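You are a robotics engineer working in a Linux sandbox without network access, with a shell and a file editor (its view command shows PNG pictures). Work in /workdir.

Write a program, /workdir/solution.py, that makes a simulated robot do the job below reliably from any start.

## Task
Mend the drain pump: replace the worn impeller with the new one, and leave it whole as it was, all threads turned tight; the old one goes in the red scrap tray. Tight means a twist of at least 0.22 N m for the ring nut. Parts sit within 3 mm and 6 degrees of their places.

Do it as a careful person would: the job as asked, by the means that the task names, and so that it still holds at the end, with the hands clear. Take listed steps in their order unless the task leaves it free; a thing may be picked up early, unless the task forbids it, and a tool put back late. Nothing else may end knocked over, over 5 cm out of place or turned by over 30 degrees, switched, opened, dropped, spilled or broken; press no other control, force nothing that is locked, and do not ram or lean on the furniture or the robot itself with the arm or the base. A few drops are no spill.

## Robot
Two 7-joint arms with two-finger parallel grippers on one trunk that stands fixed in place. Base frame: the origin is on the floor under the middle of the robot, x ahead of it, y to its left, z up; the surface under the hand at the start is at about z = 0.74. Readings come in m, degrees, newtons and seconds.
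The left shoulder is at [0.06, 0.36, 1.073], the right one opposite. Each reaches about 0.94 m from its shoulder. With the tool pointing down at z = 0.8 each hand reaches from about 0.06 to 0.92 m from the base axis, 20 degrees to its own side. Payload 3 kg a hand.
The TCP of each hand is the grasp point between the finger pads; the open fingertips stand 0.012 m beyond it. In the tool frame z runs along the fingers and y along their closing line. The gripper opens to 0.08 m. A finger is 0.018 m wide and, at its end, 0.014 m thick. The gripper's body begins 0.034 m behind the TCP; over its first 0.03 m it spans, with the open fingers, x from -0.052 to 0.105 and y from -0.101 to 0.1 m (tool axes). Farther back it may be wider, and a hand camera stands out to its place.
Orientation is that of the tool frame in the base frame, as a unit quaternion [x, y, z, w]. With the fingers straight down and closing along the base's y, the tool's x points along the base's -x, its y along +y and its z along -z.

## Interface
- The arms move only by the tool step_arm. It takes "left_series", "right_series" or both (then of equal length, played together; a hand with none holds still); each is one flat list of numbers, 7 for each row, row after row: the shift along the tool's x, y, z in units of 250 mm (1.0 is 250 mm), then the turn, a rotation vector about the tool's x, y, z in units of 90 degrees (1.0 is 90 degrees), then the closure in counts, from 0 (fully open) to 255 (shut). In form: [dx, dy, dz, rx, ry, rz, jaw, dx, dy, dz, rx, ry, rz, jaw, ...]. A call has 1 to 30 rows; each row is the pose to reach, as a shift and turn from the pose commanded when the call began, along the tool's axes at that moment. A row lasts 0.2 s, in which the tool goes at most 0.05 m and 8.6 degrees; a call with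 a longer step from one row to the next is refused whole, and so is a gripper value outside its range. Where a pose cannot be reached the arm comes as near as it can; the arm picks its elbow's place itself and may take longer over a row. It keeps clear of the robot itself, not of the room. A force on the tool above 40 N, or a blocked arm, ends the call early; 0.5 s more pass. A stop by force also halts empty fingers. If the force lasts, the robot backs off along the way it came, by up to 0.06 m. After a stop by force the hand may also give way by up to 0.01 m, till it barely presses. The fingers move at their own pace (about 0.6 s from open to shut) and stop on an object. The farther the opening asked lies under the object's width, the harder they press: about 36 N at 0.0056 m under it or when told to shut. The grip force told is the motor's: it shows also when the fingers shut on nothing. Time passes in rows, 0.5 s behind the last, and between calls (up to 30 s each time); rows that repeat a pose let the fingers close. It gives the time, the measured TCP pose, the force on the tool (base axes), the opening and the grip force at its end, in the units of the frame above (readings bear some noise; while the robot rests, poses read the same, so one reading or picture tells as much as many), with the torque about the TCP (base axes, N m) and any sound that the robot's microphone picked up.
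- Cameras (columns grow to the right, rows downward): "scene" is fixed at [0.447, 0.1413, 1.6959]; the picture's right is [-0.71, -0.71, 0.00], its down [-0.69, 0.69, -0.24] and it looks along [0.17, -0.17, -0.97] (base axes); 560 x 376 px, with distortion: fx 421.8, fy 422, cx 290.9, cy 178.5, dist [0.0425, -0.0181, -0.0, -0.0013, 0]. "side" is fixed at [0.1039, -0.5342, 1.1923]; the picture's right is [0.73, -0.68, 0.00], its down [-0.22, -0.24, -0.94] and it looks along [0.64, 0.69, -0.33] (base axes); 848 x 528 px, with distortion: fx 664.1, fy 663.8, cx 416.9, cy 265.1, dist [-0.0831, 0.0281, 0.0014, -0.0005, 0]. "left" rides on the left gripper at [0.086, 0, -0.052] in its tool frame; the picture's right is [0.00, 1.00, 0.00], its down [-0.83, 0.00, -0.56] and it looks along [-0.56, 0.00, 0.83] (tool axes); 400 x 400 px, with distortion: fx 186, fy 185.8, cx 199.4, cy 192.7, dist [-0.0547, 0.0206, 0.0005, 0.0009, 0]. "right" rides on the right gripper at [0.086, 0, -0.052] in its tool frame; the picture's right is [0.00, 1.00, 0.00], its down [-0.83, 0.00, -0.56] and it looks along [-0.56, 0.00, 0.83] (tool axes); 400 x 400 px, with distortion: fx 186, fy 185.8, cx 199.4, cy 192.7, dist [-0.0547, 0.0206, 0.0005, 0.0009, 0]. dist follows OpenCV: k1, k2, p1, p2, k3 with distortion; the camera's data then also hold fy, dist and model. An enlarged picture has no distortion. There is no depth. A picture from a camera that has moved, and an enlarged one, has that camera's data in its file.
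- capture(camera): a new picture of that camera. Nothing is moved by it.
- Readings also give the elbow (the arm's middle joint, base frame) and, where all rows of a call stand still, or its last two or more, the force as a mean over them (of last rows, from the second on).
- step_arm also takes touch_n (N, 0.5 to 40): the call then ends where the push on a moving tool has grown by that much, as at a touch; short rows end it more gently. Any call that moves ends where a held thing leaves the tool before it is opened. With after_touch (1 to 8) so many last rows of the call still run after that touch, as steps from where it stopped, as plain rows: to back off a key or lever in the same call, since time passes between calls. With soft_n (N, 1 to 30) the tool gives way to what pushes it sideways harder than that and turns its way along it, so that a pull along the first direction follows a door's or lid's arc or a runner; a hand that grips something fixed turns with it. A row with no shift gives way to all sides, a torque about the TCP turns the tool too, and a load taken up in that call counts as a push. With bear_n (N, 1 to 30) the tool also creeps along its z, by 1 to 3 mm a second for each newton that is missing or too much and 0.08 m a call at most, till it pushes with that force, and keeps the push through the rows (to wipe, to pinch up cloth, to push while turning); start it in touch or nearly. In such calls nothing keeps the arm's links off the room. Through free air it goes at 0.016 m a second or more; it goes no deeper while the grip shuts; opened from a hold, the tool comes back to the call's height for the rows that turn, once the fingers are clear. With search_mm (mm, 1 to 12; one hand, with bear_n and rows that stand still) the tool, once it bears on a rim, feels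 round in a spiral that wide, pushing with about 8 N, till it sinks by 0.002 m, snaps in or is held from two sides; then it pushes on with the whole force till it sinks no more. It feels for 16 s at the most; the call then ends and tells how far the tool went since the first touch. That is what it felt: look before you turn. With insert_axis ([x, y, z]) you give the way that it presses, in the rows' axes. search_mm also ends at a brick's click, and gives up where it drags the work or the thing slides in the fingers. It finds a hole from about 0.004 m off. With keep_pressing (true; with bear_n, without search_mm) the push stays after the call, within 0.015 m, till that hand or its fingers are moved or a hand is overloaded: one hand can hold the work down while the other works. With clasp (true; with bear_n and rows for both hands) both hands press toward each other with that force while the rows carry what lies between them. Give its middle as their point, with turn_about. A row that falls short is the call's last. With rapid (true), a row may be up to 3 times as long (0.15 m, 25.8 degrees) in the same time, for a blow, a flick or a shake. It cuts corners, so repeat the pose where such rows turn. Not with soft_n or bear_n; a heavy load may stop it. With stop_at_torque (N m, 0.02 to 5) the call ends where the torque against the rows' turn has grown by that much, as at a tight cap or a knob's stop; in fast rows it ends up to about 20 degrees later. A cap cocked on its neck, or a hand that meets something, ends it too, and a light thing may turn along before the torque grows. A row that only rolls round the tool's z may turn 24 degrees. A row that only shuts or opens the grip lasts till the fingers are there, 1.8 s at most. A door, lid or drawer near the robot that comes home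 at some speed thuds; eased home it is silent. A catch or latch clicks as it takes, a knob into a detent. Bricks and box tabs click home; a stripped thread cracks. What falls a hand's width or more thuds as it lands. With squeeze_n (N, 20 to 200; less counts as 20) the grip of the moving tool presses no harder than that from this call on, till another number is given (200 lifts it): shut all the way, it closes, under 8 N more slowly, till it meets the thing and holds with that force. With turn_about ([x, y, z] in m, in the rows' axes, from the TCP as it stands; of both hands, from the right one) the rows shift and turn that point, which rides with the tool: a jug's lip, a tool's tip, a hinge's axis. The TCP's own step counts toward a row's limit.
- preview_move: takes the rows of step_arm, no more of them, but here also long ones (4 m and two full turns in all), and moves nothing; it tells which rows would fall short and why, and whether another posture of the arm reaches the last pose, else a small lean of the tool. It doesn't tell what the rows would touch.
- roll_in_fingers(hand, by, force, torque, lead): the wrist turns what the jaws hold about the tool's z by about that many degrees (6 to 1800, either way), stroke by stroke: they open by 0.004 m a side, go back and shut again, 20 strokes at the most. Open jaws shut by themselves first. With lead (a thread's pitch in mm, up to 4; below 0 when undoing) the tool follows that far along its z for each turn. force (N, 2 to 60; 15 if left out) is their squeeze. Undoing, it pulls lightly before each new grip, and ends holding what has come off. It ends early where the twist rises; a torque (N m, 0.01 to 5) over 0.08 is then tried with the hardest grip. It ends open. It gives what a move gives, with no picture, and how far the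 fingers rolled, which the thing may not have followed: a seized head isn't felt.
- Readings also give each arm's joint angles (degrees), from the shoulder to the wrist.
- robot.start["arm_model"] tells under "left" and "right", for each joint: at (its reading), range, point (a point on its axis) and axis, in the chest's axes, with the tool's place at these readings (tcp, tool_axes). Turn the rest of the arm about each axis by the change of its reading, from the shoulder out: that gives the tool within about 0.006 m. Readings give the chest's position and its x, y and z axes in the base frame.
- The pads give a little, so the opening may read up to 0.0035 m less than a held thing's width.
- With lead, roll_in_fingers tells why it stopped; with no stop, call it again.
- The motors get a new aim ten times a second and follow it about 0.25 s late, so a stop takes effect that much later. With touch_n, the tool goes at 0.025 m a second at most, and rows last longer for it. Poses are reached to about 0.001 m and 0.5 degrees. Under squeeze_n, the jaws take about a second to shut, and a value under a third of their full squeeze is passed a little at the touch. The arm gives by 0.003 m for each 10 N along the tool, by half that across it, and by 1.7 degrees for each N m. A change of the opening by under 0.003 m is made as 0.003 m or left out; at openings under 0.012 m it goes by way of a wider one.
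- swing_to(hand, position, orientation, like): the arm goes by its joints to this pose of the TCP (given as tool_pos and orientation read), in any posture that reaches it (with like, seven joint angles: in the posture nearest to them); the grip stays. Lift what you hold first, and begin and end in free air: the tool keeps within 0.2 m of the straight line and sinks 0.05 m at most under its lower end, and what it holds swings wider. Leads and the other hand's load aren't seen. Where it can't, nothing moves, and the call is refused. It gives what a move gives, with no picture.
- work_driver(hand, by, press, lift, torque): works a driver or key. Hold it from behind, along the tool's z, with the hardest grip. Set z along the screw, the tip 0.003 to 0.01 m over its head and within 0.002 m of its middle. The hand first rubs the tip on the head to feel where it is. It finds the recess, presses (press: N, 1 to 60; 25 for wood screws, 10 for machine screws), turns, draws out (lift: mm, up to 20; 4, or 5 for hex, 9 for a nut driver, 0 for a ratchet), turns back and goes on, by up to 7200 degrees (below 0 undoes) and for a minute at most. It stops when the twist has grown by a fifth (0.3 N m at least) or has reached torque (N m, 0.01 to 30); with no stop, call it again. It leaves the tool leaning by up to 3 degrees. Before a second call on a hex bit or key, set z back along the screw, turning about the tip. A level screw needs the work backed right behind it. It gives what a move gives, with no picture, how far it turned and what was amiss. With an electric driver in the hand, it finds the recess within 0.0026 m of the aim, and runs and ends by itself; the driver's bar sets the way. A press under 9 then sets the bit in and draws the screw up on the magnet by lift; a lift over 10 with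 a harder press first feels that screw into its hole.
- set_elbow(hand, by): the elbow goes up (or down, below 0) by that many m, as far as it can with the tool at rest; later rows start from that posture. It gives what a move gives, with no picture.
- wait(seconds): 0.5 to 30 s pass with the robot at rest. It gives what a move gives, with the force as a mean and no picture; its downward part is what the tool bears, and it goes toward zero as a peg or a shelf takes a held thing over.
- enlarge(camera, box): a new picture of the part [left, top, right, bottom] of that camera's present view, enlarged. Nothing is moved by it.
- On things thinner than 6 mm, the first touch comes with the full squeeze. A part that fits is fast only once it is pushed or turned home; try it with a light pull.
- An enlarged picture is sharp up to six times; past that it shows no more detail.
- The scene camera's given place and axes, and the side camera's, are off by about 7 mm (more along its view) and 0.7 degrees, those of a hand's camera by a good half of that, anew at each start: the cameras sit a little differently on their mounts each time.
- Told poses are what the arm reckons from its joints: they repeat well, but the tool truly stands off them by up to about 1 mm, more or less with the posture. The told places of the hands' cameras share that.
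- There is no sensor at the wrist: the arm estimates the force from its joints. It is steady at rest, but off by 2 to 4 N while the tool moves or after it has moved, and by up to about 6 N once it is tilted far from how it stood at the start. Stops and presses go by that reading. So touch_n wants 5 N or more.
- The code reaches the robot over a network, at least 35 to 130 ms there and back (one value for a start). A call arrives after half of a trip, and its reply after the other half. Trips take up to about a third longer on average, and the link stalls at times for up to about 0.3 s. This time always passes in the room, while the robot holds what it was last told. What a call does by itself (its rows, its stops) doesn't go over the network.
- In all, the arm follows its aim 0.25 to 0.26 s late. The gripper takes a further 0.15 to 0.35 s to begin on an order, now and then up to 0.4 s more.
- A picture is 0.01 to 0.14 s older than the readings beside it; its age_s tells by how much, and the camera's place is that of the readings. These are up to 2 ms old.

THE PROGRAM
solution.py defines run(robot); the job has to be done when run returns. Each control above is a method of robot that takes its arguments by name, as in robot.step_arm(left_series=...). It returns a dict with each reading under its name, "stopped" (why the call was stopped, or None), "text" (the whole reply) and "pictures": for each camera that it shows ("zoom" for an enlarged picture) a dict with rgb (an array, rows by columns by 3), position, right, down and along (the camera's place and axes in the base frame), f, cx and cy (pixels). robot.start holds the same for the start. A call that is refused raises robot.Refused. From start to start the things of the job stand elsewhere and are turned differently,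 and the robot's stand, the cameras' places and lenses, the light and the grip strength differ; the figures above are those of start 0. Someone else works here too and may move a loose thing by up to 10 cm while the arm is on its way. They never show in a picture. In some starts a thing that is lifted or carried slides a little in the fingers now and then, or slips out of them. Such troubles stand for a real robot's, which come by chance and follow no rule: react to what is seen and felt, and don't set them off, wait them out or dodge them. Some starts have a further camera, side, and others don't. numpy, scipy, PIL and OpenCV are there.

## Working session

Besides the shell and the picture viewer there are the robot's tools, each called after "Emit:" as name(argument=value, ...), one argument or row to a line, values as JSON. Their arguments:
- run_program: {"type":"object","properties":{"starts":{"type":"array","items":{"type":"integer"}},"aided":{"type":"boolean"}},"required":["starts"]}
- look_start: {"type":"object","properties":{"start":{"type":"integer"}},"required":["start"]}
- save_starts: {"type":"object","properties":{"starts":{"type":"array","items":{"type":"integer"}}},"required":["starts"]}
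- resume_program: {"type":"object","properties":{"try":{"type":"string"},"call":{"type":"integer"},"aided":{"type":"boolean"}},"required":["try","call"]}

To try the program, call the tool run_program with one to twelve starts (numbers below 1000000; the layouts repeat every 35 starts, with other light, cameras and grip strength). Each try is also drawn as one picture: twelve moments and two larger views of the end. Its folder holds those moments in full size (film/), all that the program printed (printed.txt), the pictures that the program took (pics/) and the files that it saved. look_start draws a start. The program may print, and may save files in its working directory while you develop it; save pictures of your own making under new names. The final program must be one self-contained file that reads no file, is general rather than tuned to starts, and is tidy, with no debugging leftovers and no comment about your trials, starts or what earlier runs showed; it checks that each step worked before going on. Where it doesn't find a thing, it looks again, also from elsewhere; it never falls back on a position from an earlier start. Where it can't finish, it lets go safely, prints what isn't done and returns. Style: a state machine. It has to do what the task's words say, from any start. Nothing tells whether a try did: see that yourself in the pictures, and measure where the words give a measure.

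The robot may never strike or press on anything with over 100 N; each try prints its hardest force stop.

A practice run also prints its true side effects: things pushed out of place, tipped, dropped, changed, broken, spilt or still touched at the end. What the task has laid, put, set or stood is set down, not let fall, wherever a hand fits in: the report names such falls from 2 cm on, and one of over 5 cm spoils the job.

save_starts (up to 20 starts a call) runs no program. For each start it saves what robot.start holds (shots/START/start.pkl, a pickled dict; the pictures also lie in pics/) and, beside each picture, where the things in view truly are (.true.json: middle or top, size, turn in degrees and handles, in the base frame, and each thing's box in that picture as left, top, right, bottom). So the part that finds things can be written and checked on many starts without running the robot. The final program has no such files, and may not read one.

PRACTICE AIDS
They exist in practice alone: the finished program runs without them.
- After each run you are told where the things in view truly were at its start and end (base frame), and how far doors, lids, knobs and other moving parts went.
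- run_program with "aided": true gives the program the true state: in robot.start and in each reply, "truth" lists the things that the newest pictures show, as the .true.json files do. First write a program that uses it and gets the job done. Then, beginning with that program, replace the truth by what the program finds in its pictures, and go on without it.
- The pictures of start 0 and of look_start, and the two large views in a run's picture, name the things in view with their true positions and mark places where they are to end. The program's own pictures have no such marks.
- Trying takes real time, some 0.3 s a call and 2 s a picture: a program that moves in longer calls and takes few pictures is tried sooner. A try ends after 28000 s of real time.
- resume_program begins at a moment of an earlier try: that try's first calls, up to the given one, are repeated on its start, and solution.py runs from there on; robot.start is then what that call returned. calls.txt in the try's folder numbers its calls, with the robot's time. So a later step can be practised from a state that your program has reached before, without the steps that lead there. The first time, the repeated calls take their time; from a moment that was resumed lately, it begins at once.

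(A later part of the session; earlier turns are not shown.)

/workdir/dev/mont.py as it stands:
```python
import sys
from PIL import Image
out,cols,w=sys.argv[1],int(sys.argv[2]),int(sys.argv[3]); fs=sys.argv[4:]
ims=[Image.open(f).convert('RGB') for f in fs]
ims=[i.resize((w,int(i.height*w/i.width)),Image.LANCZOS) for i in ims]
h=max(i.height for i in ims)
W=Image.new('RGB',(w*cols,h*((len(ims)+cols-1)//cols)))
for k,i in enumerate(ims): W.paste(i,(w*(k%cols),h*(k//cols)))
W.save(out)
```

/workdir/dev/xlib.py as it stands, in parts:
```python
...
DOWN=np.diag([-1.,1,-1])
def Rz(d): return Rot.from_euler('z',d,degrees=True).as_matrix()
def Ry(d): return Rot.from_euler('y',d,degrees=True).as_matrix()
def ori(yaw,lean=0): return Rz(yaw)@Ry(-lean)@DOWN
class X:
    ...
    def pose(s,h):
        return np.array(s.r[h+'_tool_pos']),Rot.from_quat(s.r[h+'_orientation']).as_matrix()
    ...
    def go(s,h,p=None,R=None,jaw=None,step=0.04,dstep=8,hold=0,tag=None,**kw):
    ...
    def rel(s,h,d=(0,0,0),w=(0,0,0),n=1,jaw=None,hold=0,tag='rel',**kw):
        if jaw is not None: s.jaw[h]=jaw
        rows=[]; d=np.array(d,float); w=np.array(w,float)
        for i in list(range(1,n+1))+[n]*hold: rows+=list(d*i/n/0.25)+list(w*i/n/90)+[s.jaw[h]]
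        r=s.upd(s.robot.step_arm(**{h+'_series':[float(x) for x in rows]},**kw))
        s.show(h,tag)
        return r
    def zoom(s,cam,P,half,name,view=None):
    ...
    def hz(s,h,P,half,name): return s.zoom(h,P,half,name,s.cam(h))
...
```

```bash
cd /workdir/runs/010_start0; python3 /workdir/dev/mont.py /workdir/v/a.png 2 848 h0.png h1.png h2.png; python3 -c "
import pickle
for k in range(3):
    p,r,T=pickle.load(open(f'h{k}.pkl','rb')); print(p['f'],p['cx'],p['cy'],r['right_tool_pos'])"; head -9 printed.txt | cut -c1-110
```

```text
1817.1 424.7 738.0 [0.5258, -0.0803, 1.081]
1817.1 424.7 738.0 [0.526, -0.0805, 1.0797]
1817.1 424.7 738.0 [0.5265, -0.0804, 1.0802]
undo p [0.6548, 0.0005, 0.827] yaw -7.8 F [-2.5, 2.1, -1.4] T [-0.02, 0.0, -0.38] w 0.058 36.3  
undo p [0.6556, 0.0003, 0.8271] yaw -5.2 F [1.7, 2.2, 0.1] T [0.02, 0.08, -0.47] w 0.058 36.7  
undo p [0.6553, 0.0003, 0.8271] yaw -2.3 F [-2.0, 4.0, -0.1] T [-0.49, -0.09, -0.85] w 0.058 35.9  
undo p [0.6554, 0.0004, 0.827] yaw 1.3 F [-0.1, 2.1, -1.2] T [0.01, 0.06, -0.32] w 0.058 35.7  
undo p [0.655, 0.0003, 0.8271] yaw 3.8 F [1.7, 2.9, -0.1] T [-0.35, 0.07, -0.8] w 0.058 35.7  
undo p [0.6556, 0.0004, 0.827] yaw 6.8 F [1.7, 2.4, -1.8] T [0.33, 0.39, -0.55] w 0.058 36.7  
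undo p [0.6556, 0.0004, 0.827] yaw 9.8 F [-1.3, 3.7, -0.8] T [0.12, 0.2, -0.48] w 0.058 35.7  
undo p [0.6553, 0.0003, 0.827] yaw 13.0 F [-0.5, 0.7, -0.9] T [-0.37, 0.02, -0.57] w 0.058 35.8  
undo p [0.6553, 0.0004, 0.827] yaw 16.1 F [0.1, 2.0, -0.9] T [-0.56, 0.15, -0.67] w 0.058 36.2  
```

View /workdir/v/a.png

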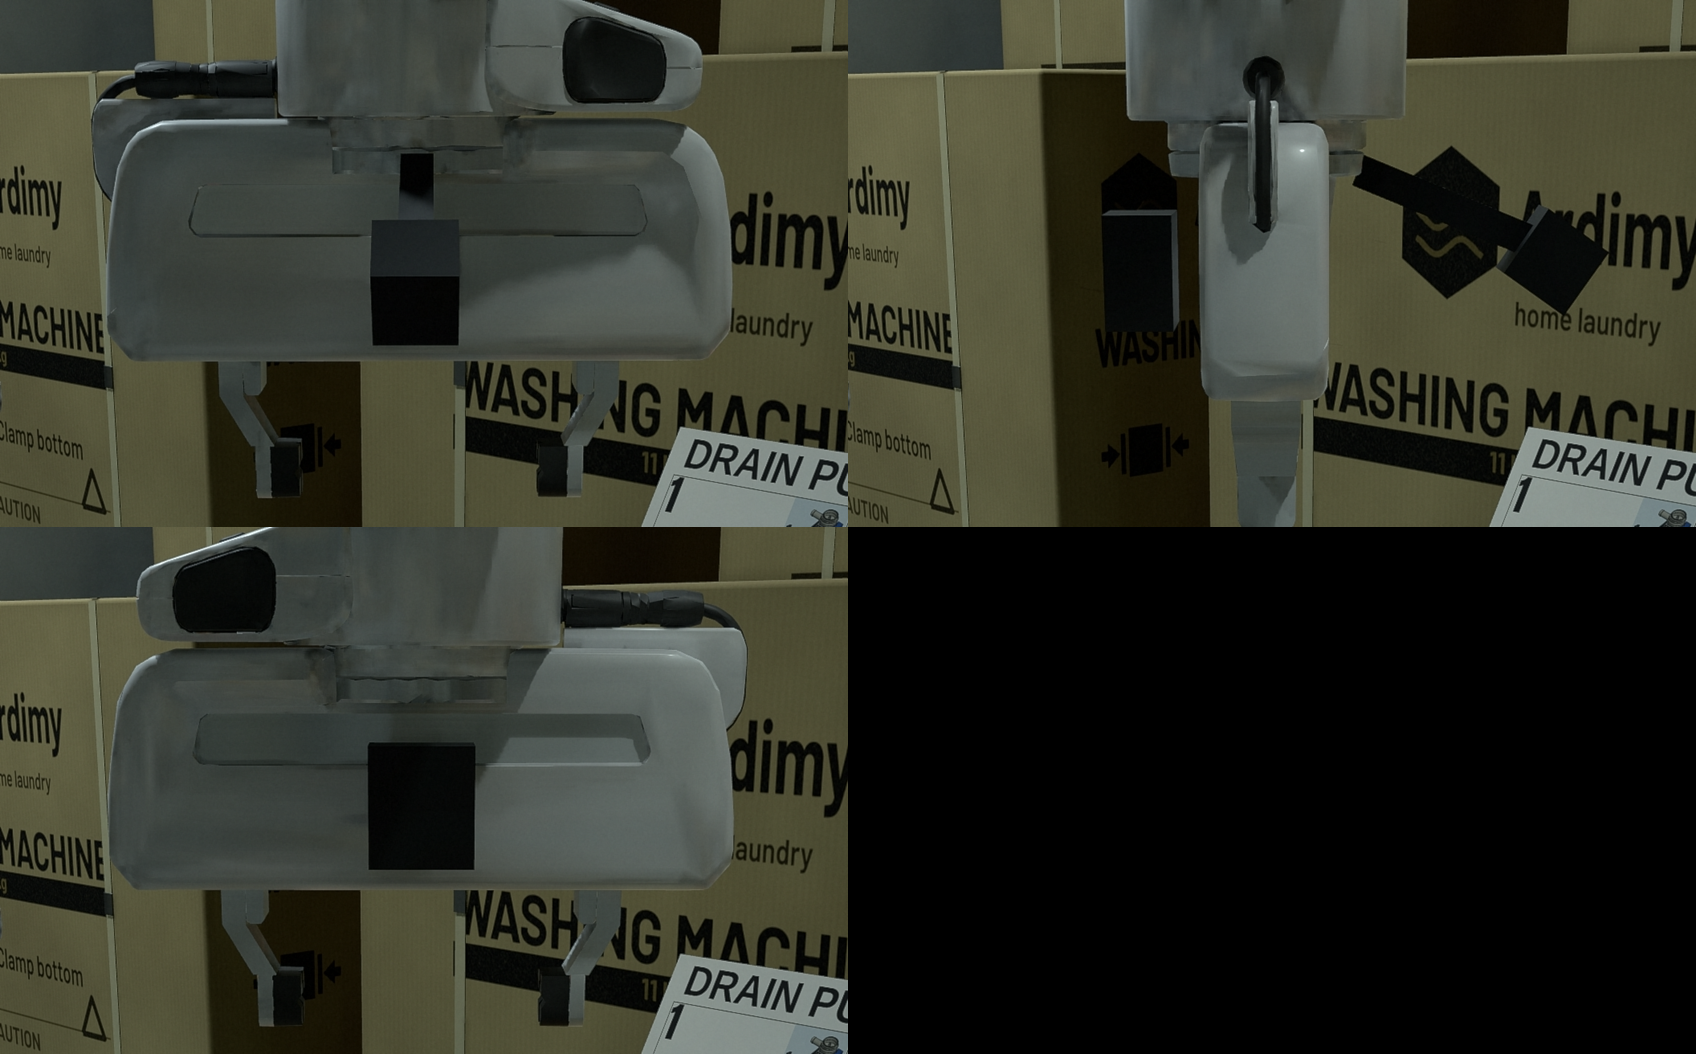

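```bash
cd /workdir && python3 - <<'E'
import pickle,glob,numpy as np
from scipy.spatial.transform import Rotation as Rot
np.set_printoptions(precision=4,suppress=True)
for f in sorted(glob.glob('runs/00[467]_start0/[abn]*.pkl'))[:14]:
    p,r,T=pickle.load(open(f,'rb'))
    if p['rgb'].shape[0]!=400: continue
    R=Rot.from_quat(r['right_orientation']).as_matrix()
    print(f,R.T@(p['position']-r['right_tool_pos']),R.T@p['along'],R.T@p['right'])
# leaflet slope from start 0
s=pickle.load(open('shots/0/start.pkl','rb'))
def ray(c,u,v):
    import cv2
    K=np.array([[c['f'],0,c['cx']],[0,c['fy'],c['cy']],[0,0,1]])
    x,y=cv2.undistortPoints(np.array([[[u,v]]],float),K,c['dist'])[0,0]
    d=x*c['right']+y*c['down']+c['along']; return c['position'],d/np.linalg.norm(d)
def tri(a,b):
    A=sum(np.eye(3)-np.outer(d,d) for _,d in (a,b)); B=sum((np.eye(3)-np.outer(d,d))@p for p,d in (a,b)); return np.linalg.solve(A,B)
P=s['pictures']
print(tri(ray(P['scene'],152,178),ray(P['side'],447,314)), tri(ray(P['scene'],50,84),ray(P['side'],514,153)), tri(ray(P['scene'],283,66),ray(P['side'],692,415)))
E
cat > dev/e8.py <<'E'
def run(robot):
    x=X(robot); h='right'
    P=np.array(x.T['ring nut']['centre']); N=np.array(x.T['new impeller']['centre'])
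    if 'pump cover' not in x.T: pass
    x.go('left',[0.38,0.45,1.05]); x.go(h,[0.38,-0.45,1.05])
    sc=robot.start['pictures']['scene']
    x.zoom('scene',P*[1,1,0]+[0,0,.754],0.30,'sc0',sc)
    x.zoom('scene',P*[1,1,0]+[0,-0.13,.754],0.17,'sc1',sc)
    x.zoom('scene',P*[1,1,0]+[0,0.13,.754],0.17,'sc2',sc)
    az=np.degrees(np.arctan2(P[1]+.36,P[0]-.06)); e=np.array([np.cos(np.radians(az)),np.sin(np.radians(az)),0])
    for k,(yaw,lean,back,z) in enumerate([(0,0,0.025,0.93),(0,-20,0.025,0.89),(-80,0,0.02,0.89),(90,0,0.02,0.89),(180,0,0.02,0.90),(180,25,0.02,0.89)]):
        if k==3: x.go(h,None,ori(az))
        x.go(h,P*[1,1,0]-back*e+[0,0,z],Rz(az+yaw)@Ry(lean)@DOWN,hold=2)
        x.hz(h,P+[0,0,0.008],0.046,'p%d'%k)
    az=np.degrees(np.arctan2(N[1]+.36,N[0]-.06)); e=np.array([np.cos(np.radians(az)),np.sin(np.radians(az)),0])
    far=np.hypot(N[1]+.36,N[0]-.06)>0.79 or N[0]>P[0]+0.04
    x.go(h,x.pose(h)[0]+[0,0,0.03])
    if far:
        R=Rz(az+180)@Ry(30)@DOWN
        x.go(h,N-0.14*R[:,2],R,hold=2); x.hz(h,N,0.04,'n0')
        if abs(N[1]-P[1])>0.1: x.go(h,N-0.07*R[:,2],R,hold=2); x.hz(h,N,0.04,'n1')
    else:
        x.go(h,None,ori(az+90)); x.go(h,N+[0,0,0.12],ori(az),hold=2); x.hz(h,N,0.04,'n0')
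        x.go(h,N+[0,0,0.09],ori(az),hold=2); x.hz(h,N,0.04,'n1')
    r=x.rel(h,jaw=255,hold=3,tag='grip')
E
cat dev/xlib.py dev/e8.py > solution.py; python3 -m py_compile solution.py
```

```text
runs/004_start0/a0.pkl [ 0.0862 -0.0006 -0.052 ] [-0.5625 -0.0007  0.8268] [0.0004 1.     0.0011]
runs/004_start0/a1.pkl [ 0.0863 -0.0009 -0.0518] [-0.5628 -0.0003  0.8265] [0.0004 1.     0.0005]
runs/004_start0/a2.pkl [ 0.086  -0.0005 -0.0522] [-0.5626 -0.0005  0.8267] [0.0004 1.     0.0009]
runs/004_start0/a3.pkl [ 0.0862 -0.0007 -0.0522] [-0.5628 -0.0025  0.8266] [-0.0016  1.      0.002 ]
runs/006_start0/b0.pkl [ 0.0863 -0.0008 -0.0522] [-0.5631 -0.0012  0.8264] [0.0003 1.     0.0016]
runs/006_start0/b12.pkl [ 0.0861 -0.0012 -0.0523] [-0.5625 -0.0006  0.8268] [0.0001 1.     0.0007]
runs/006_start0/b2.pkl [ 0.0861 -0.0006 -0.0519] [-0.5622 -0.0013  0.8271] [-0.      1.      0.0015]
runs/006_start0/b3.pkl [ 0.0864 -0.0006 -0.0525] [-0.5636  0.0002  0.8261] [ 0.0002  1.     -0.0001]
runs/006_start0/b5.pkl [ 0.0863 -0.0003 -0.0519] [-0.5636 -0.0022  0.8261] [-0.0014  1.      0.0017]
runs/006_start0/b6.pkl [ 0.0864 -0.001  -0.0523] [-0.5623 -0.0009  0.8269] [0.0002 1.     0.0012]
[0.8496 0.1965 0.739 ] [1.004  0.1936 0.9961] [ 0.8488 -0.2345  0.7301]
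```

Emit:
run_program(
  starts=[1,3,6,8,13,16,19,24,26,29],
  aided=true,
)

```text
start 1: the program ran to its end; ended at 31 s after 22 calls; force stops 0; side effects: none; picture: runs/011_start1/film.png
truly, at the start (base frame, m): new impeller middle [0.831, 0.034, 0.77], turned 9.0 degrees; pump cover middle [0.755, 0.0, 0.834], turned -90.0 degrees; ring nut middle [0.755, 0.0, 0.819], turned -90.0 degrees; worn impeller middle [0.755, 0.0, 0.816], turned -90.0 degrees; pump scrap top [0.775, 0.215, 0.758], turned -90.0 degrees; red scrap tray middle [0.775, 0.215, 0.769], turned -90.0 degrees; drain pump body middle [0.755, 0.007, 0.787], turned -90.0 degrees
truly, at the end (base frame, m): new impeller middle [0.831, 0.034, 0.77], turned 9.0 degrees; pump cover middle [0.755, 0.0, 0.834], turned -90.0 degrees; ring nut middle [0.755, 0.0, 0.819], turned -90.0 degrees; pump scrap top [0.775, 0.215, 0.758], turned -90.0 degrees; drain pump body middle [0.755, 0.007, 0.787], turned -90.0 degrees; drain pump board middle [0.755, 0.0, 0.751], turned -90.0 degrees; red scrap tray middle [0.775, 0.215, 0.769], turned -90.0 degrees; drain pump leaflet middle [1.041, 0.046, 0.873], turned -90.0 degrees; first clear tape length middle [1.005, 0.348, 0.776], turned to 0.0 degrees (shut 0.0, open 140.0)
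truly, parts that move: first clear tape length turns from 0 (shut) to 140 (open) degrees: 0 at the start, 0 to 0 on the way, 0 at the end
grip p [0.7684, 0.0017, 0.8912] yaw -153.0 F [1.0, 0.0, -0.6] T [0.0, 0.05, 0.1] w 0.0 32.3

start 3: the program ran to its end; ended at 36 s after 25 calls; force stops 0; side effects: none; picture: runs/011_start3/film.png
truly, at the start (base frame, m): new impeller middle [0.734, -0.3, 0.77], turned -56.0 degrees; pump cover middle [0.755, -0.15, 0.834], turned -90.0 degrees; ring nut middle [0.755, -0.15, 0.819], turned -90.0 degrees; worn impeller middle [0.755, -0.15, 0.816], turned -90.0 degrees; pump scrap top [0.775, 0.065, 0.758], turned -90.0 degrees; red scrap tray middle [0.775, 0.065, 0.769], turned -90.0 degrees; drain pump body middle [0.755, -0.143, 0.787], turned -90.0 degrees; drain pump board middle [0.755, -0.15, 0.751], turned -90.0 degrees
truly, at the end (base frame, m): new impeller middle [0.734, -0.3, 0.77], turned -56.0 degrees; pump cover middle [0.755, -0.15, 0.834], turned -90.0 degrees; ring nut middle [0.755, -0.15, 0.819], turned -90.0 degrees; worn impeller middle [0.755, -0.15, 0.816], turned -90.0 degrees; pump scrap top [0.775, 0.065, 0.758], turned -90.0 degrees; drain pump body middle [0.755, -0.143, 0.787], turned -90.0 degrees; drain pump board middle [0.755, -0.15, 0.751], turned -90.0 degrees; drain pump leaflet middle [1.016, -0.131, 0.873], turned -94.0 degrees; red scrap tray middle [0.775, 0.065, 0.769], turned -90.0 degrees; orange tape gun middle [1.042, -0.566, 0.782], turned -4.0 degrees; orange gun brake knob middle [0.998, -0.653, 0.823], turned to 0.0 degrees (shut 0.0, open 180.0); orange gun tape guide middle [1.083, -0.567, 0.786], turned to -0.2 degrees (shut 0.0,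 open 38.0); empty tape core middle [0.997, -0.652, 0.783], turned 146.0 degrees; orange gun hub middle [0.998, -0.653, 0.777], turned to -0.0 degrees (shut 0.0, open 360.0)
truly, parts that move: orange gun brake knob turns from 0 (shut) to 180 (open) degrees: 0 at the start, 0 to 0 on the way, 0 at the end; orange gun tape guide turns from 0 (shut) to 38 (open) degrees: -0.2 at the start, -0.2 to -0.2 on the way, -0.2 at the end; orange gun hub turns from 0 (shut) to 360 (open) degrees: -0 at the start, -0 to -0 on the way, -0 at the end
grip p [0.7333, -0.3001, 0.8602] yaw 5.2 F [0.1, 3.2, -0.2] T [-0.4, 0.12, -0.03] w 0.0 22.1

start 6: the program ran to its end; ended at 37 s after 25 calls; force stops 0; side effects: none; picture: runs/011_start6/film.png
truly, at the start (base frame, m): new impeller middle [0.604, -0.283, 0.77], turned 69.0 degrees; pump cover middle [0.655, -0.1, 0.834], turned -90.0 degrees; ring nut middle [0.655, -0.1, 0.819], turned -90.0 degrees; worn impeller middle [0.655, -0.1, 0.816], turned -90.0 degrees; pump scrap top [0.675, 0.115, 0.758], turned -90.0 degrees; red scrap tray middle [0.675, 0.115, 0.769], turned -90.0 degrees; drain pump body middle [0.655, -0.093, 0.787], turned -90.0 degrees; drain pump board middle [0.655, -0.1, 0.751], turned -90.0 degrees; orange gun brake knob middle [0.873, -0.58, 0.823], turned to 0.0 degrees (shut 0.0, open 180.0); drain pump leaflet middle [0.909, -0.019, 0.873], turned -92.0 degrees; orange tape gun middle [0.924, -0.496, 0.782], turned -8.0 degrees; empty tape core middle [0.873, -0.579, 0.783], turned 142.0 degrees
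truly, at the end (base frame, m): new impeller middle [0.604, -0.283, 0.77], turned 69.0 degrees; pump cover middle [0.655, -0.1, 0.834], turned -90.0 degrees; ring nut middle [0.655, -0.1, 0.819], turned -90.0 degrees; worn impeller middle [0.655, -0.1, 0.816], turned -90.0 degrees; pump scrap top [0.675, 0.115, 0.758], turned -90.0 degrees; drain pump body middle [0.655, -0.093, 0.787], turned -90.0 degrees; drain pump board middle [0.655, -0.1, 0.751], turned -90.0 degrees; orange tape gun middle [0.924, -0.496, 0.782], turned -8.0 degrees; drain pump leaflet middle [0.909, -0.019, 0.873], turned -92.0 degrees; orange gun brake knob middle [0.873, -0.58, 0.823], turned to 0.0 degrees (shut 0.0, open 180.0); empty tape core middle [0.873, -0.579, 0.783], turned 142.0 degrees; orange gun hub middle [0.874, -0.58, 0.777], turned to -0.0 degrees (shut 0.0, open 360.0); red scrap tray middle [0.675, 0.115, 0.769], turned -90.0 degrees; orange gun tape guide middle [0.965, -0.501, 0.786], turned to -0.2 degrees (shut 0.0, open 38.0)
truly, parts that move: orange gun brake knob turns from 0 (shut) to 180 (open) degrees: 0 at the start, 0 to 0 on the way, 0 at the end; orange gun hub turns from 0 (shut) to 360 (open) degrees: -0 at the start, -0 to -0 on the way, -0 at the end; orange gun tape guide turns from 0 (shut) to 38 (open) degrees: -0.2 at the start, -0.2 to -0.2 on the way, -0.2 at the end
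grip p [0.604, -0.2829, 0.8599] yaw 8.0 F [-0.2, 0.2, -0.3] T [0.0, -0.05, 0.04] w 0.0 19.1

start 8: the program ran to its end; ended at 33 s after 24 calls; force stops 0; side effects: none; picture: runs/011_start8/film.png
truly, at the start (base frame, m): new impeller middle [0.755, -0.184, 0.77], turned -116.0 degrees; pump cover middle [0.705, -0.05, 0.834], turned -90.0 degrees; ring nut middle [0.705, -0.05, 0.819], turned -90.0 degrees; worn impeller middle [0.705, -0.05, 0.816], turned -90.0 degrees; pump scrap top [0.725, 0.165, 0.758], turned -90.0 degrees; red scrap tray middle [0.725, 0.165, 0.769], turned -90.0 degrees; drain pump body middle [0.705, -0.043, 0.787], turned -90.0 degrees; drain pump board middle [0.705, -0.05, 0.751], turned -90.0 degrees
truly, at the end (base frame, m): new impeller middle [0.755, -0.184, 0.77], turned -116.0 degrees; pump cover middle [0.705, -0.05, 0.834], turned -90.0 degrees; ring nut middle [0.705, -0.05, 0.819], turned -90.0 degrees; worn impeller middle [0.705, -0.05, 0.816], turned -90.0 degrees; pump scrap top [0.725, 0.165, 0.758], turned -90.0 degrees; drain pump body middle [0.705, -0.043, 0.787], turned -90.0 degrees; drain pump board middle [0.705, -0.05, 0.751], turned -90.0 degrees; orange tape gun middle [0.969, -0.42, 0.782], turned -10.0 degrees; drain pump leaflet middle [0.986, -0.015, 0.873], turned -88.0 degrees; red scrap tray middle [0.725, 0.165, 0.769], turned -90.0 degrees; orange gun brake knob middle [0.917, -0.503, 0.823], turned to 0.0 degrees (shut 0.0, open 180.0); empty tape core middle [0.916, -0.502, 0.783], turned 140.0 degrees; orange gun hub middle [0.917, -0.503, 0.777], turned to -0.0 degrees (shut 0.0, open 360.0); orange gun tape guide middle [1.01, -0.426, 0.786], turned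 to -0.2 degrees (shut 0.0, open 38.0); orange gun roller middle [1.024, -0.456, 0.782], turned to -0.0 degrees (shut 0.0, open 360.0)
truly, parts that move: orange gun brake knob turns from 0 (shut) to 180 (open) degrees: 0 at the start, 0 to 0 on the way, 0 at the end; orange gun hub turns from 0 (shut) to 360 (open) degrees: -0 at the start, -0 to -0 on the way, -0 at the end; orange gun tape guide turns from 0 (shut) to 38 (open) degrees: -0.2 at the start, -0.2 to -0.2 on the way, -0.2 at the end; orange gun roller turns from 0 (shut) to 360 (open) degrees: -0 at the start, -0 to -0 on the way, -0 at the end
grip p [0.7212, -0.1928, 0.8296] yaw -165.6 F [0.5, -0.5, -1.2] T [-0.16, 0.06, -0.19] w 0.0 26.4

start 13: the program ran to its end; ended at 36 s after 25 calls; force stops 0; side effects: none; picture: runs/011_start13/film.png
truly, at the start (base frame, m): new impeller middle [0.72, -0.194, 0.77], turned -32.0 degrees; pump cover middle [0.705, -0.1, 0.834], turned -90.0 degrees; ring nut middle [0.705, -0.1, 0.819], turned -90.0 degrees; worn impeller middle [0.705, -0.1, 0.816], turned -90.0 degrees; pump scrap top [0.725, 0.115, 0.758], turned -90.0 degrees; red scrap tray middle [0.725, 0.115, 0.769], turned -90.0 degrees; drain pump body middle [0.705, -0.093, 0.787], turned -90.0 degrees; drain pump board middle [0.705, -0.1, 0.751], turned -90.0 degrees
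truly, at the end (base frame, m): new impeller middle [0.72, -0.194, 0.77], turned -32.0 degrees; pump cover middle [0.705, -0.1, 0.834], turned -90.0 degrees; ring nut middle [0.705, -0.1, 0.819], turned -90.0 degrees; pump scrap top [0.725, 0.115, 0.758], turned -90.0 degrees; drain pump body middle [0.705, -0.093, 0.787], turned -90.0 degrees; drain pump board middle [0.705, -0.1, 0.751], turned -90.0 degrees; drain pump leaflet middle [0.987, -0.092, 0.873], turned -88.0 degrees; red scrap tray middle [0.725, 0.115, 0.769], turned -90.0 degrees; orange tape gun middle [0.955, -0.552, 0.782], turned 8.0 degrees
grip p [0.7198, -0.1942, 0.8598] yaw 14.1 F [1.9, -0.1, 1.7] T [-0.04, 0.17, -0.17] w 0.0 22.8

start 16: the program ran to its end; ended at 39 s after 25 calls; force stops 0; side effects: none; picture: runs/011_start16/film.png
truly, at the start (base frame, m): new impeller middle [0.695, -0.151, 0.77], turned -161.0 degrees; pump cover middle [0.705, 0.05, 0.834], turned -90.0 degrees; ring nut middle [0.705, 0.05, 0.819], turned -90.0 degrees; worn impeller middle [0.705, 0.05, 0.816], turned -90.0 degrees; pump scrap top [0.725, 0.265, 0.758], turned -90.0 degrees; drain pump body middle [0.705, 0.057, 0.787], turned -90.0 degrees; drain pump board middle [0.705, 0.05, 0.751], turned -90.0 degrees; red scrap tray middle [0.725, 0.265, 0.769], turned -90.0 degrees
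truly, at the end (base frame, m): new impeller middle [0.695, -0.151, 0.77], turned -161.0 degrees; pump cover middle [0.705, 0.05, 0.834], turned -90.0 degrees; ring nut middle [0.705, 0.05, 0.819], turned -90.0 degrees; worn impeller middle [0.705, 0.05, 0.816], turned -90.0 degrees; pump scrap top [0.725, 0.265, 0.758], turned -90.0 degrees; drain pump body middle [0.705, 0.057, 0.787], turned -90.0 degrees; drain pump board middle [0.705, 0.05, 0.751], turned -90.0 degrees; orange tape gun middle [0.947, -0.303, 0.782], turned -3.0 degrees; orange gun brake knob middle [0.904, -0.39, 0.823], turned to 0.0 degrees (shut 0.0, open 180.0); empty tape core middle [0.903, -0.39, 0.783], turned 147.0 degrees; orange gun hub middle [0.904, -0.391, 0.777], turned to -0.0 degrees (shut 0.0, open 360.0); orange gun tape guide middle [0.989, -0.304, 0.786], turned to -0.2 degrees (shut 0.0, open 38.0); orange gun roller middle [1.005, -0.332, 0.782], turned to -0.0 degrees (shut 0.0, open 360.0); drain pump leaflet middle [0.966, 0.133, 0.873], turned -86.0 degrees; orange gun wiper middle [1.022, -0.398, 0.782], turned to 0.0 degrees (shut -20.0, open 50.0); red scrap tray middle [0.725, 0.265, 0.769], turned -90.0 degrees
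truly, parts that move: orange gun brake knob turns from 0 (shut) to 180 (open) degrees: 0 at the start, 0 to 0 on the way, 0 at the end; orange gun hub turns from 0 (shut) to 360 (open) degrees: -0 at the start, -0 to -0 on the way, -0 at the end; orange gun tape guide turns from 0 (shut) to 38 (open) degrees: -0.2 at the start, -0.2 to -0.2 on the way, -0.2 at the end; orange gun roller turns from 0 (shut) to 360 (open) degrees: -0 at the start, -0 to -0 on the way, -0 at the end; orange gun wiper turns from -20 (shut) to 50 (open) degrees: 0 at the start, 0 to 0 on the way, 0 at the end
grip p [0.6941, -0.151, 0.8595] yaw 17.9 F [1.9, -0.1, 1.2] T [-0.01, 0.16, 0.03] w 0.0 23.4

start 19: the program ran to its end; ended at 31 s after 22 calls; force stops 0; side effects: none; picture: runs/011_start19/film.png
truly, at the start (base frame, m): new impeller middle [0.793, -0.124, 0.77], turned -21.0 degrees; pump cover middle [0.705, -0.1, 0.834], turned -90.0 degrees; ring nut middle [0.705, -0.1, 0.819], turned -90.0 degrees; worn impeller middle [0.705, -0.1, 0.816], turned -90.0 degrees; pump scrap top [0.725, 0.115, 0.758], turned -90.0 degrees; red scrap tray middle [0.725, 0.115, 0.769], turned -90.0 degrees; drain pump body middle [0.705, -0.093, 0.787], turned -90.0 degrees; drain pump board middle [0.705, -0.1, 0.751], turned -90.0 degrees
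truly, at the end (base frame, m): new impeller middle [0.793, -0.124, 0.77], turned -21.0 degrees; pump cover middle [0.705, -0.1, 0.834], turned -90.0 degrees; ring nut middle [0.705, -0.1, 0.819], turned -90.0 degrees; worn impeller middle [0.705, -0.1, 0.816], turned -90.0 degrees; pump scrap top [0.725, 0.115, 0.758], turned -90.0 degrees; drain pump body middle [0.705, -0.093, 0.787], turned -90.0 degrees; drain pump board middle [0.705, -0.1, 0.751], turned -90.0 degrees; drain pump leaflet middle [0.967, -0.072, 0.873], turned -94.0 degrees; red scrap tray middle [0.725, 0.115, 0.769], turned -90.0 degrees; orange tape gun middle [0.972, -0.537, 0.782], turned 9.0 degrees
grip p [0.727, -0.1459, 0.8915] yaw -162.1 F [-0.8, -0.9, 0.2] T [0.2, -0.22, 0.02] w 0.0 31.0

start 24: the program ran to its end; ended at 36 s after 25 calls; force stops 0; side effects: none; picture: runs/011_start24/film.png
truly, at the start (base frame, m): new impeller middle [0.694, -0.164, 0.77], turned 124.0 degrees; pump cover middle [0.655, -0.05, 0.834], turned -90.0 degrees; ring nut middle [0.655, -0.05, 0.819], turned -90.0 degrees; worn impeller middle [0.655, -0.05, 0.816], turned -90.0 degrees; pump scrap top [0.675, 0.165, 0.758], turned -90.0 degrees; red scrap tray middle [0.675, 0.165, 0.769], turned -90.0 degrees; drain pump body middle [0.655, -0.043, 0.787], turned -90.0 degrees; drain pump board middle [0.655, -0.05, 0.751], turned -90.0 degrees
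truly, at the end (base frame, m): new impeller middle [0.694, -0.164, 0.77], turned 124.0 degrees; pump cover middle [0.655, -0.05, 0.834], turned -90.0 degrees; ring nut middle [0.655, -0.05, 0.819], turned -90.0 degrees; pump scrap top [0.675, 0.165, 0.758], turned -90.0 degrees; drain pump body middle [0.655, -0.043, 0.787], turned -90.0 degrees; drain pump board middle [0.655, -0.05, 0.751], turned -90.0 degrees; drain pump leaflet middle [0.937, -0.056, 0.873], turned -90.0 degrees; red scrap tray middle [0.675, 0.165, 0.769], turned -90.0 degrees; orange tape gun middle [0.916, -0.464, 0.782], turned -7.0 degrees; orange gun tape guide middle [0.958, -0.468, 0.786], turned to -0.2 degrees (shut 0.0, open 38.0); orange gun brake knob middle [0.867, -0.548, 0.823], turned to 0.0 degrees (shut 0.0, open 180.0); empty tape core middle [0.866, -0.547, 0.783], turned 143.0 degrees; orange gun hub middle [0.868, -0.548, 0.777], turned to -0.0 degrees (shut 0.0, open 360.0); orange gun roller middle [0.973, -0.497, 0.782], turned to -0.0 degrees (shut 0.0, open 360.0)
truly, parts that move: orange gun tape guide turns from 0 (shut) to 38 (open) degrees: -0.2 at the start, -0.2 to -0.2 on the way, -0.2 at the end; orange gun brake knob turns from 0 (shut) to 180 (open) degrees: 0 at the start, 0 to 0 on the way, 0 at the end; orange gun hub turns from 0 (shut) to 360 (open) degrees: -0 at the start, -0 to -0 on the way, -0 at the end; orange gun roller turns from 0 (shut) to 360 (open) degrees: -0 at the start, -0 to -0 on the way, -0 at the end
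grip p [0.6932, -0.1636, 0.8601] yaw 17.1 F [0.4, -1.5, 0.9] T [0.0, 0.04, 0.01] w 0.0 28.3

start 26: the program ran to its end; ended at 35 s after 24 calls; force stops 0; side effects: none; picture: runs/011_start26/film.png
truly, at the start (base frame, m): new impeller middle [0.849, -0.226, 0.77], turned 158.0 degrees; pump cover middle [0.805, -0.05, 0.834], turned -90.0 degrees; ring nut middle [0.805, -0.05, 0.819], turned -90.0 degrees; worn impeller middle [0.805, -0.05, 0.816], turned -90.0 degrees; pump scrap top [0.825, 0.165, 0.758], turned -90.0 degrees; red scrap tray middle [0.825, 0.165, 0.769], turned -90.0 degrees; drain pump body middle [0.805, -0.043, 0.787], turned -90.0 degrees; drain pump board middle [0.805, -0.05, 0.751], turned -90.0 degrees
truly, at the end (base frame, m): new impeller middle [0.849, -0.226, 0.77], turned 158.0 degrees; pump cover middle [0.805, -0.05, 0.834], turned -90.0 degrees; ring nut middle [0.805, -0.05, 0.819], turned -90.0 degrees; worn impeller middle [0.805, -0.05, 0.816], turned -90.0 degrees; pump scrap top [0.825, 0.165, 0.758], turned -90.0 degrees; drain pump body middle [0.805, -0.043, 0.787], turned -90.0 degrees; drain pump board middle [0.805, -0.05, 0.751], turned -90.0 degrees; orange tape gun middle [1.063, -0.477, 0.782], turned -2.0 degrees; drain pump leaflet middle [1.087, -0.01, 0.873], turned -90.0 degrees; orange gun tape guide middle [1.105, -0.477, 0.786], turned to -0.2 degrees (shut 0.0, open 38.0); orange gun brake knob middle [1.023, -0.566, 0.823], turned to 0.0 degrees (shut 0.0, open 180.0); empty tape core middle [1.022, -0.565, 0.783], turned 148.0 degrees; orange gun hub middle [1.023, -0.566, 0.777], turned to -0.0 degrees (shut 0.0, open 360.0); red scrap tray middle [0.825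, 0.165, 0.769], turned -90.0 degrees; orange gun roller middle [1.122, -0.505, 0.782], turned to -0.0 degrees (shut 0.0, open 360.0)
truly, parts that move: orange gun brake knob turns from 0 (shut) to 180 (open) degrees: 0 at the start, 0 to 0 on the way, 0 at the end; orange gun tape guide turns from 0 (shut) to 38 (open) degrees: -0.2 at the start, -0.2 to -0.2 on the way, -0.2 at the end; orange gun hub turns from 0 (shut) to 360 (open) degrees: -0 at the start, -0 to -0 on the way, -0 at the end; orange gun roller turns from 0 (shut) to 360 (open) degrees: -0 at the start, -0 to -0 on the way, -0 at the end
grip p [0.815, -0.2323, 0.8308] yaw -170.5 F [1.5, -1.2, 0.2] T [0.25, 0.2, 0.04] w 0.0 27.4

start 29: the program ran to its end; ended at 30 s after 22 calls; force stops 0; side effects: none; picture: runs/011_start29/film.png
truly, at the start (base frame, m): new impeller middle [0.847, -0.092, 0.77], turned -48.0 degrees; pump cover middle [0.755, -0.1, 0.834], turned -90.0 degrees; ring nut middle [0.755, -0.1, 0.819], turned -90.0 degrees; worn impeller middle [0.755, -0.1, 0.816], turned -90.0 degrees; pump scrap top [0.775, 0.115, 0.758], turned -90.0 degrees; drain pump body middle [0.755, -0.093, 0.787], turned -90.0 degrees; drain pump board middle [0.755, -0.1, 0.751], turned -90.0 degrees; red scrap tray middle [0.775, 0.115, 0.769], turned -90.0 degrees
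truly, at the end (base frame, m): new impeller middle [0.847, -0.092, 0.77], turned -48.0 degrees; pump cover middle [0.755, -0.1, 0.834], turned -90.0 degrees; ring nut middle [0.755, -0.1, 0.819], turned -90.0 degrees; worn impeller middle [0.755, -0.1, 0.816], turned -90.0 degrees; pump scrap top [0.775, 0.115, 0.758], turned -90.0 degrees; drain pump body middle [0.755, -0.093, 0.787], turned -90.0 degrees; drain pump board middle [0.755, -0.1, 0.751], turned -90.0 degrees; drain pump leaflet middle [1.033, -0.056, 0.873], turned -94.0 degrees; red scrap tray middle [0.775, 0.115, 0.769], turned -90.0 degrees
grip p [0.7808, -0.115, 0.8922] yaw -161.4 F [2.1, 0.1, -1.1] T [-0.24, 0.19, -0.09] w 0.0 33.3
```

```bash
cd /workdir/runs; python3 /workdir/dev/mont.py /workdir/v/a.png 7 230 $(for s in 1 3 6 8 13 26; do for k in p0 p1 p2 p3 p4 p5 n0; do echo 011_start$s/$k.png; done; done); python3 /workdir/dev/mont.py /workdir/v/b.png 3 520 $(for s in 1 6 13 24 26 29; do echo 011_start$s/sc0.png; done)
```

```text
(no output)
```

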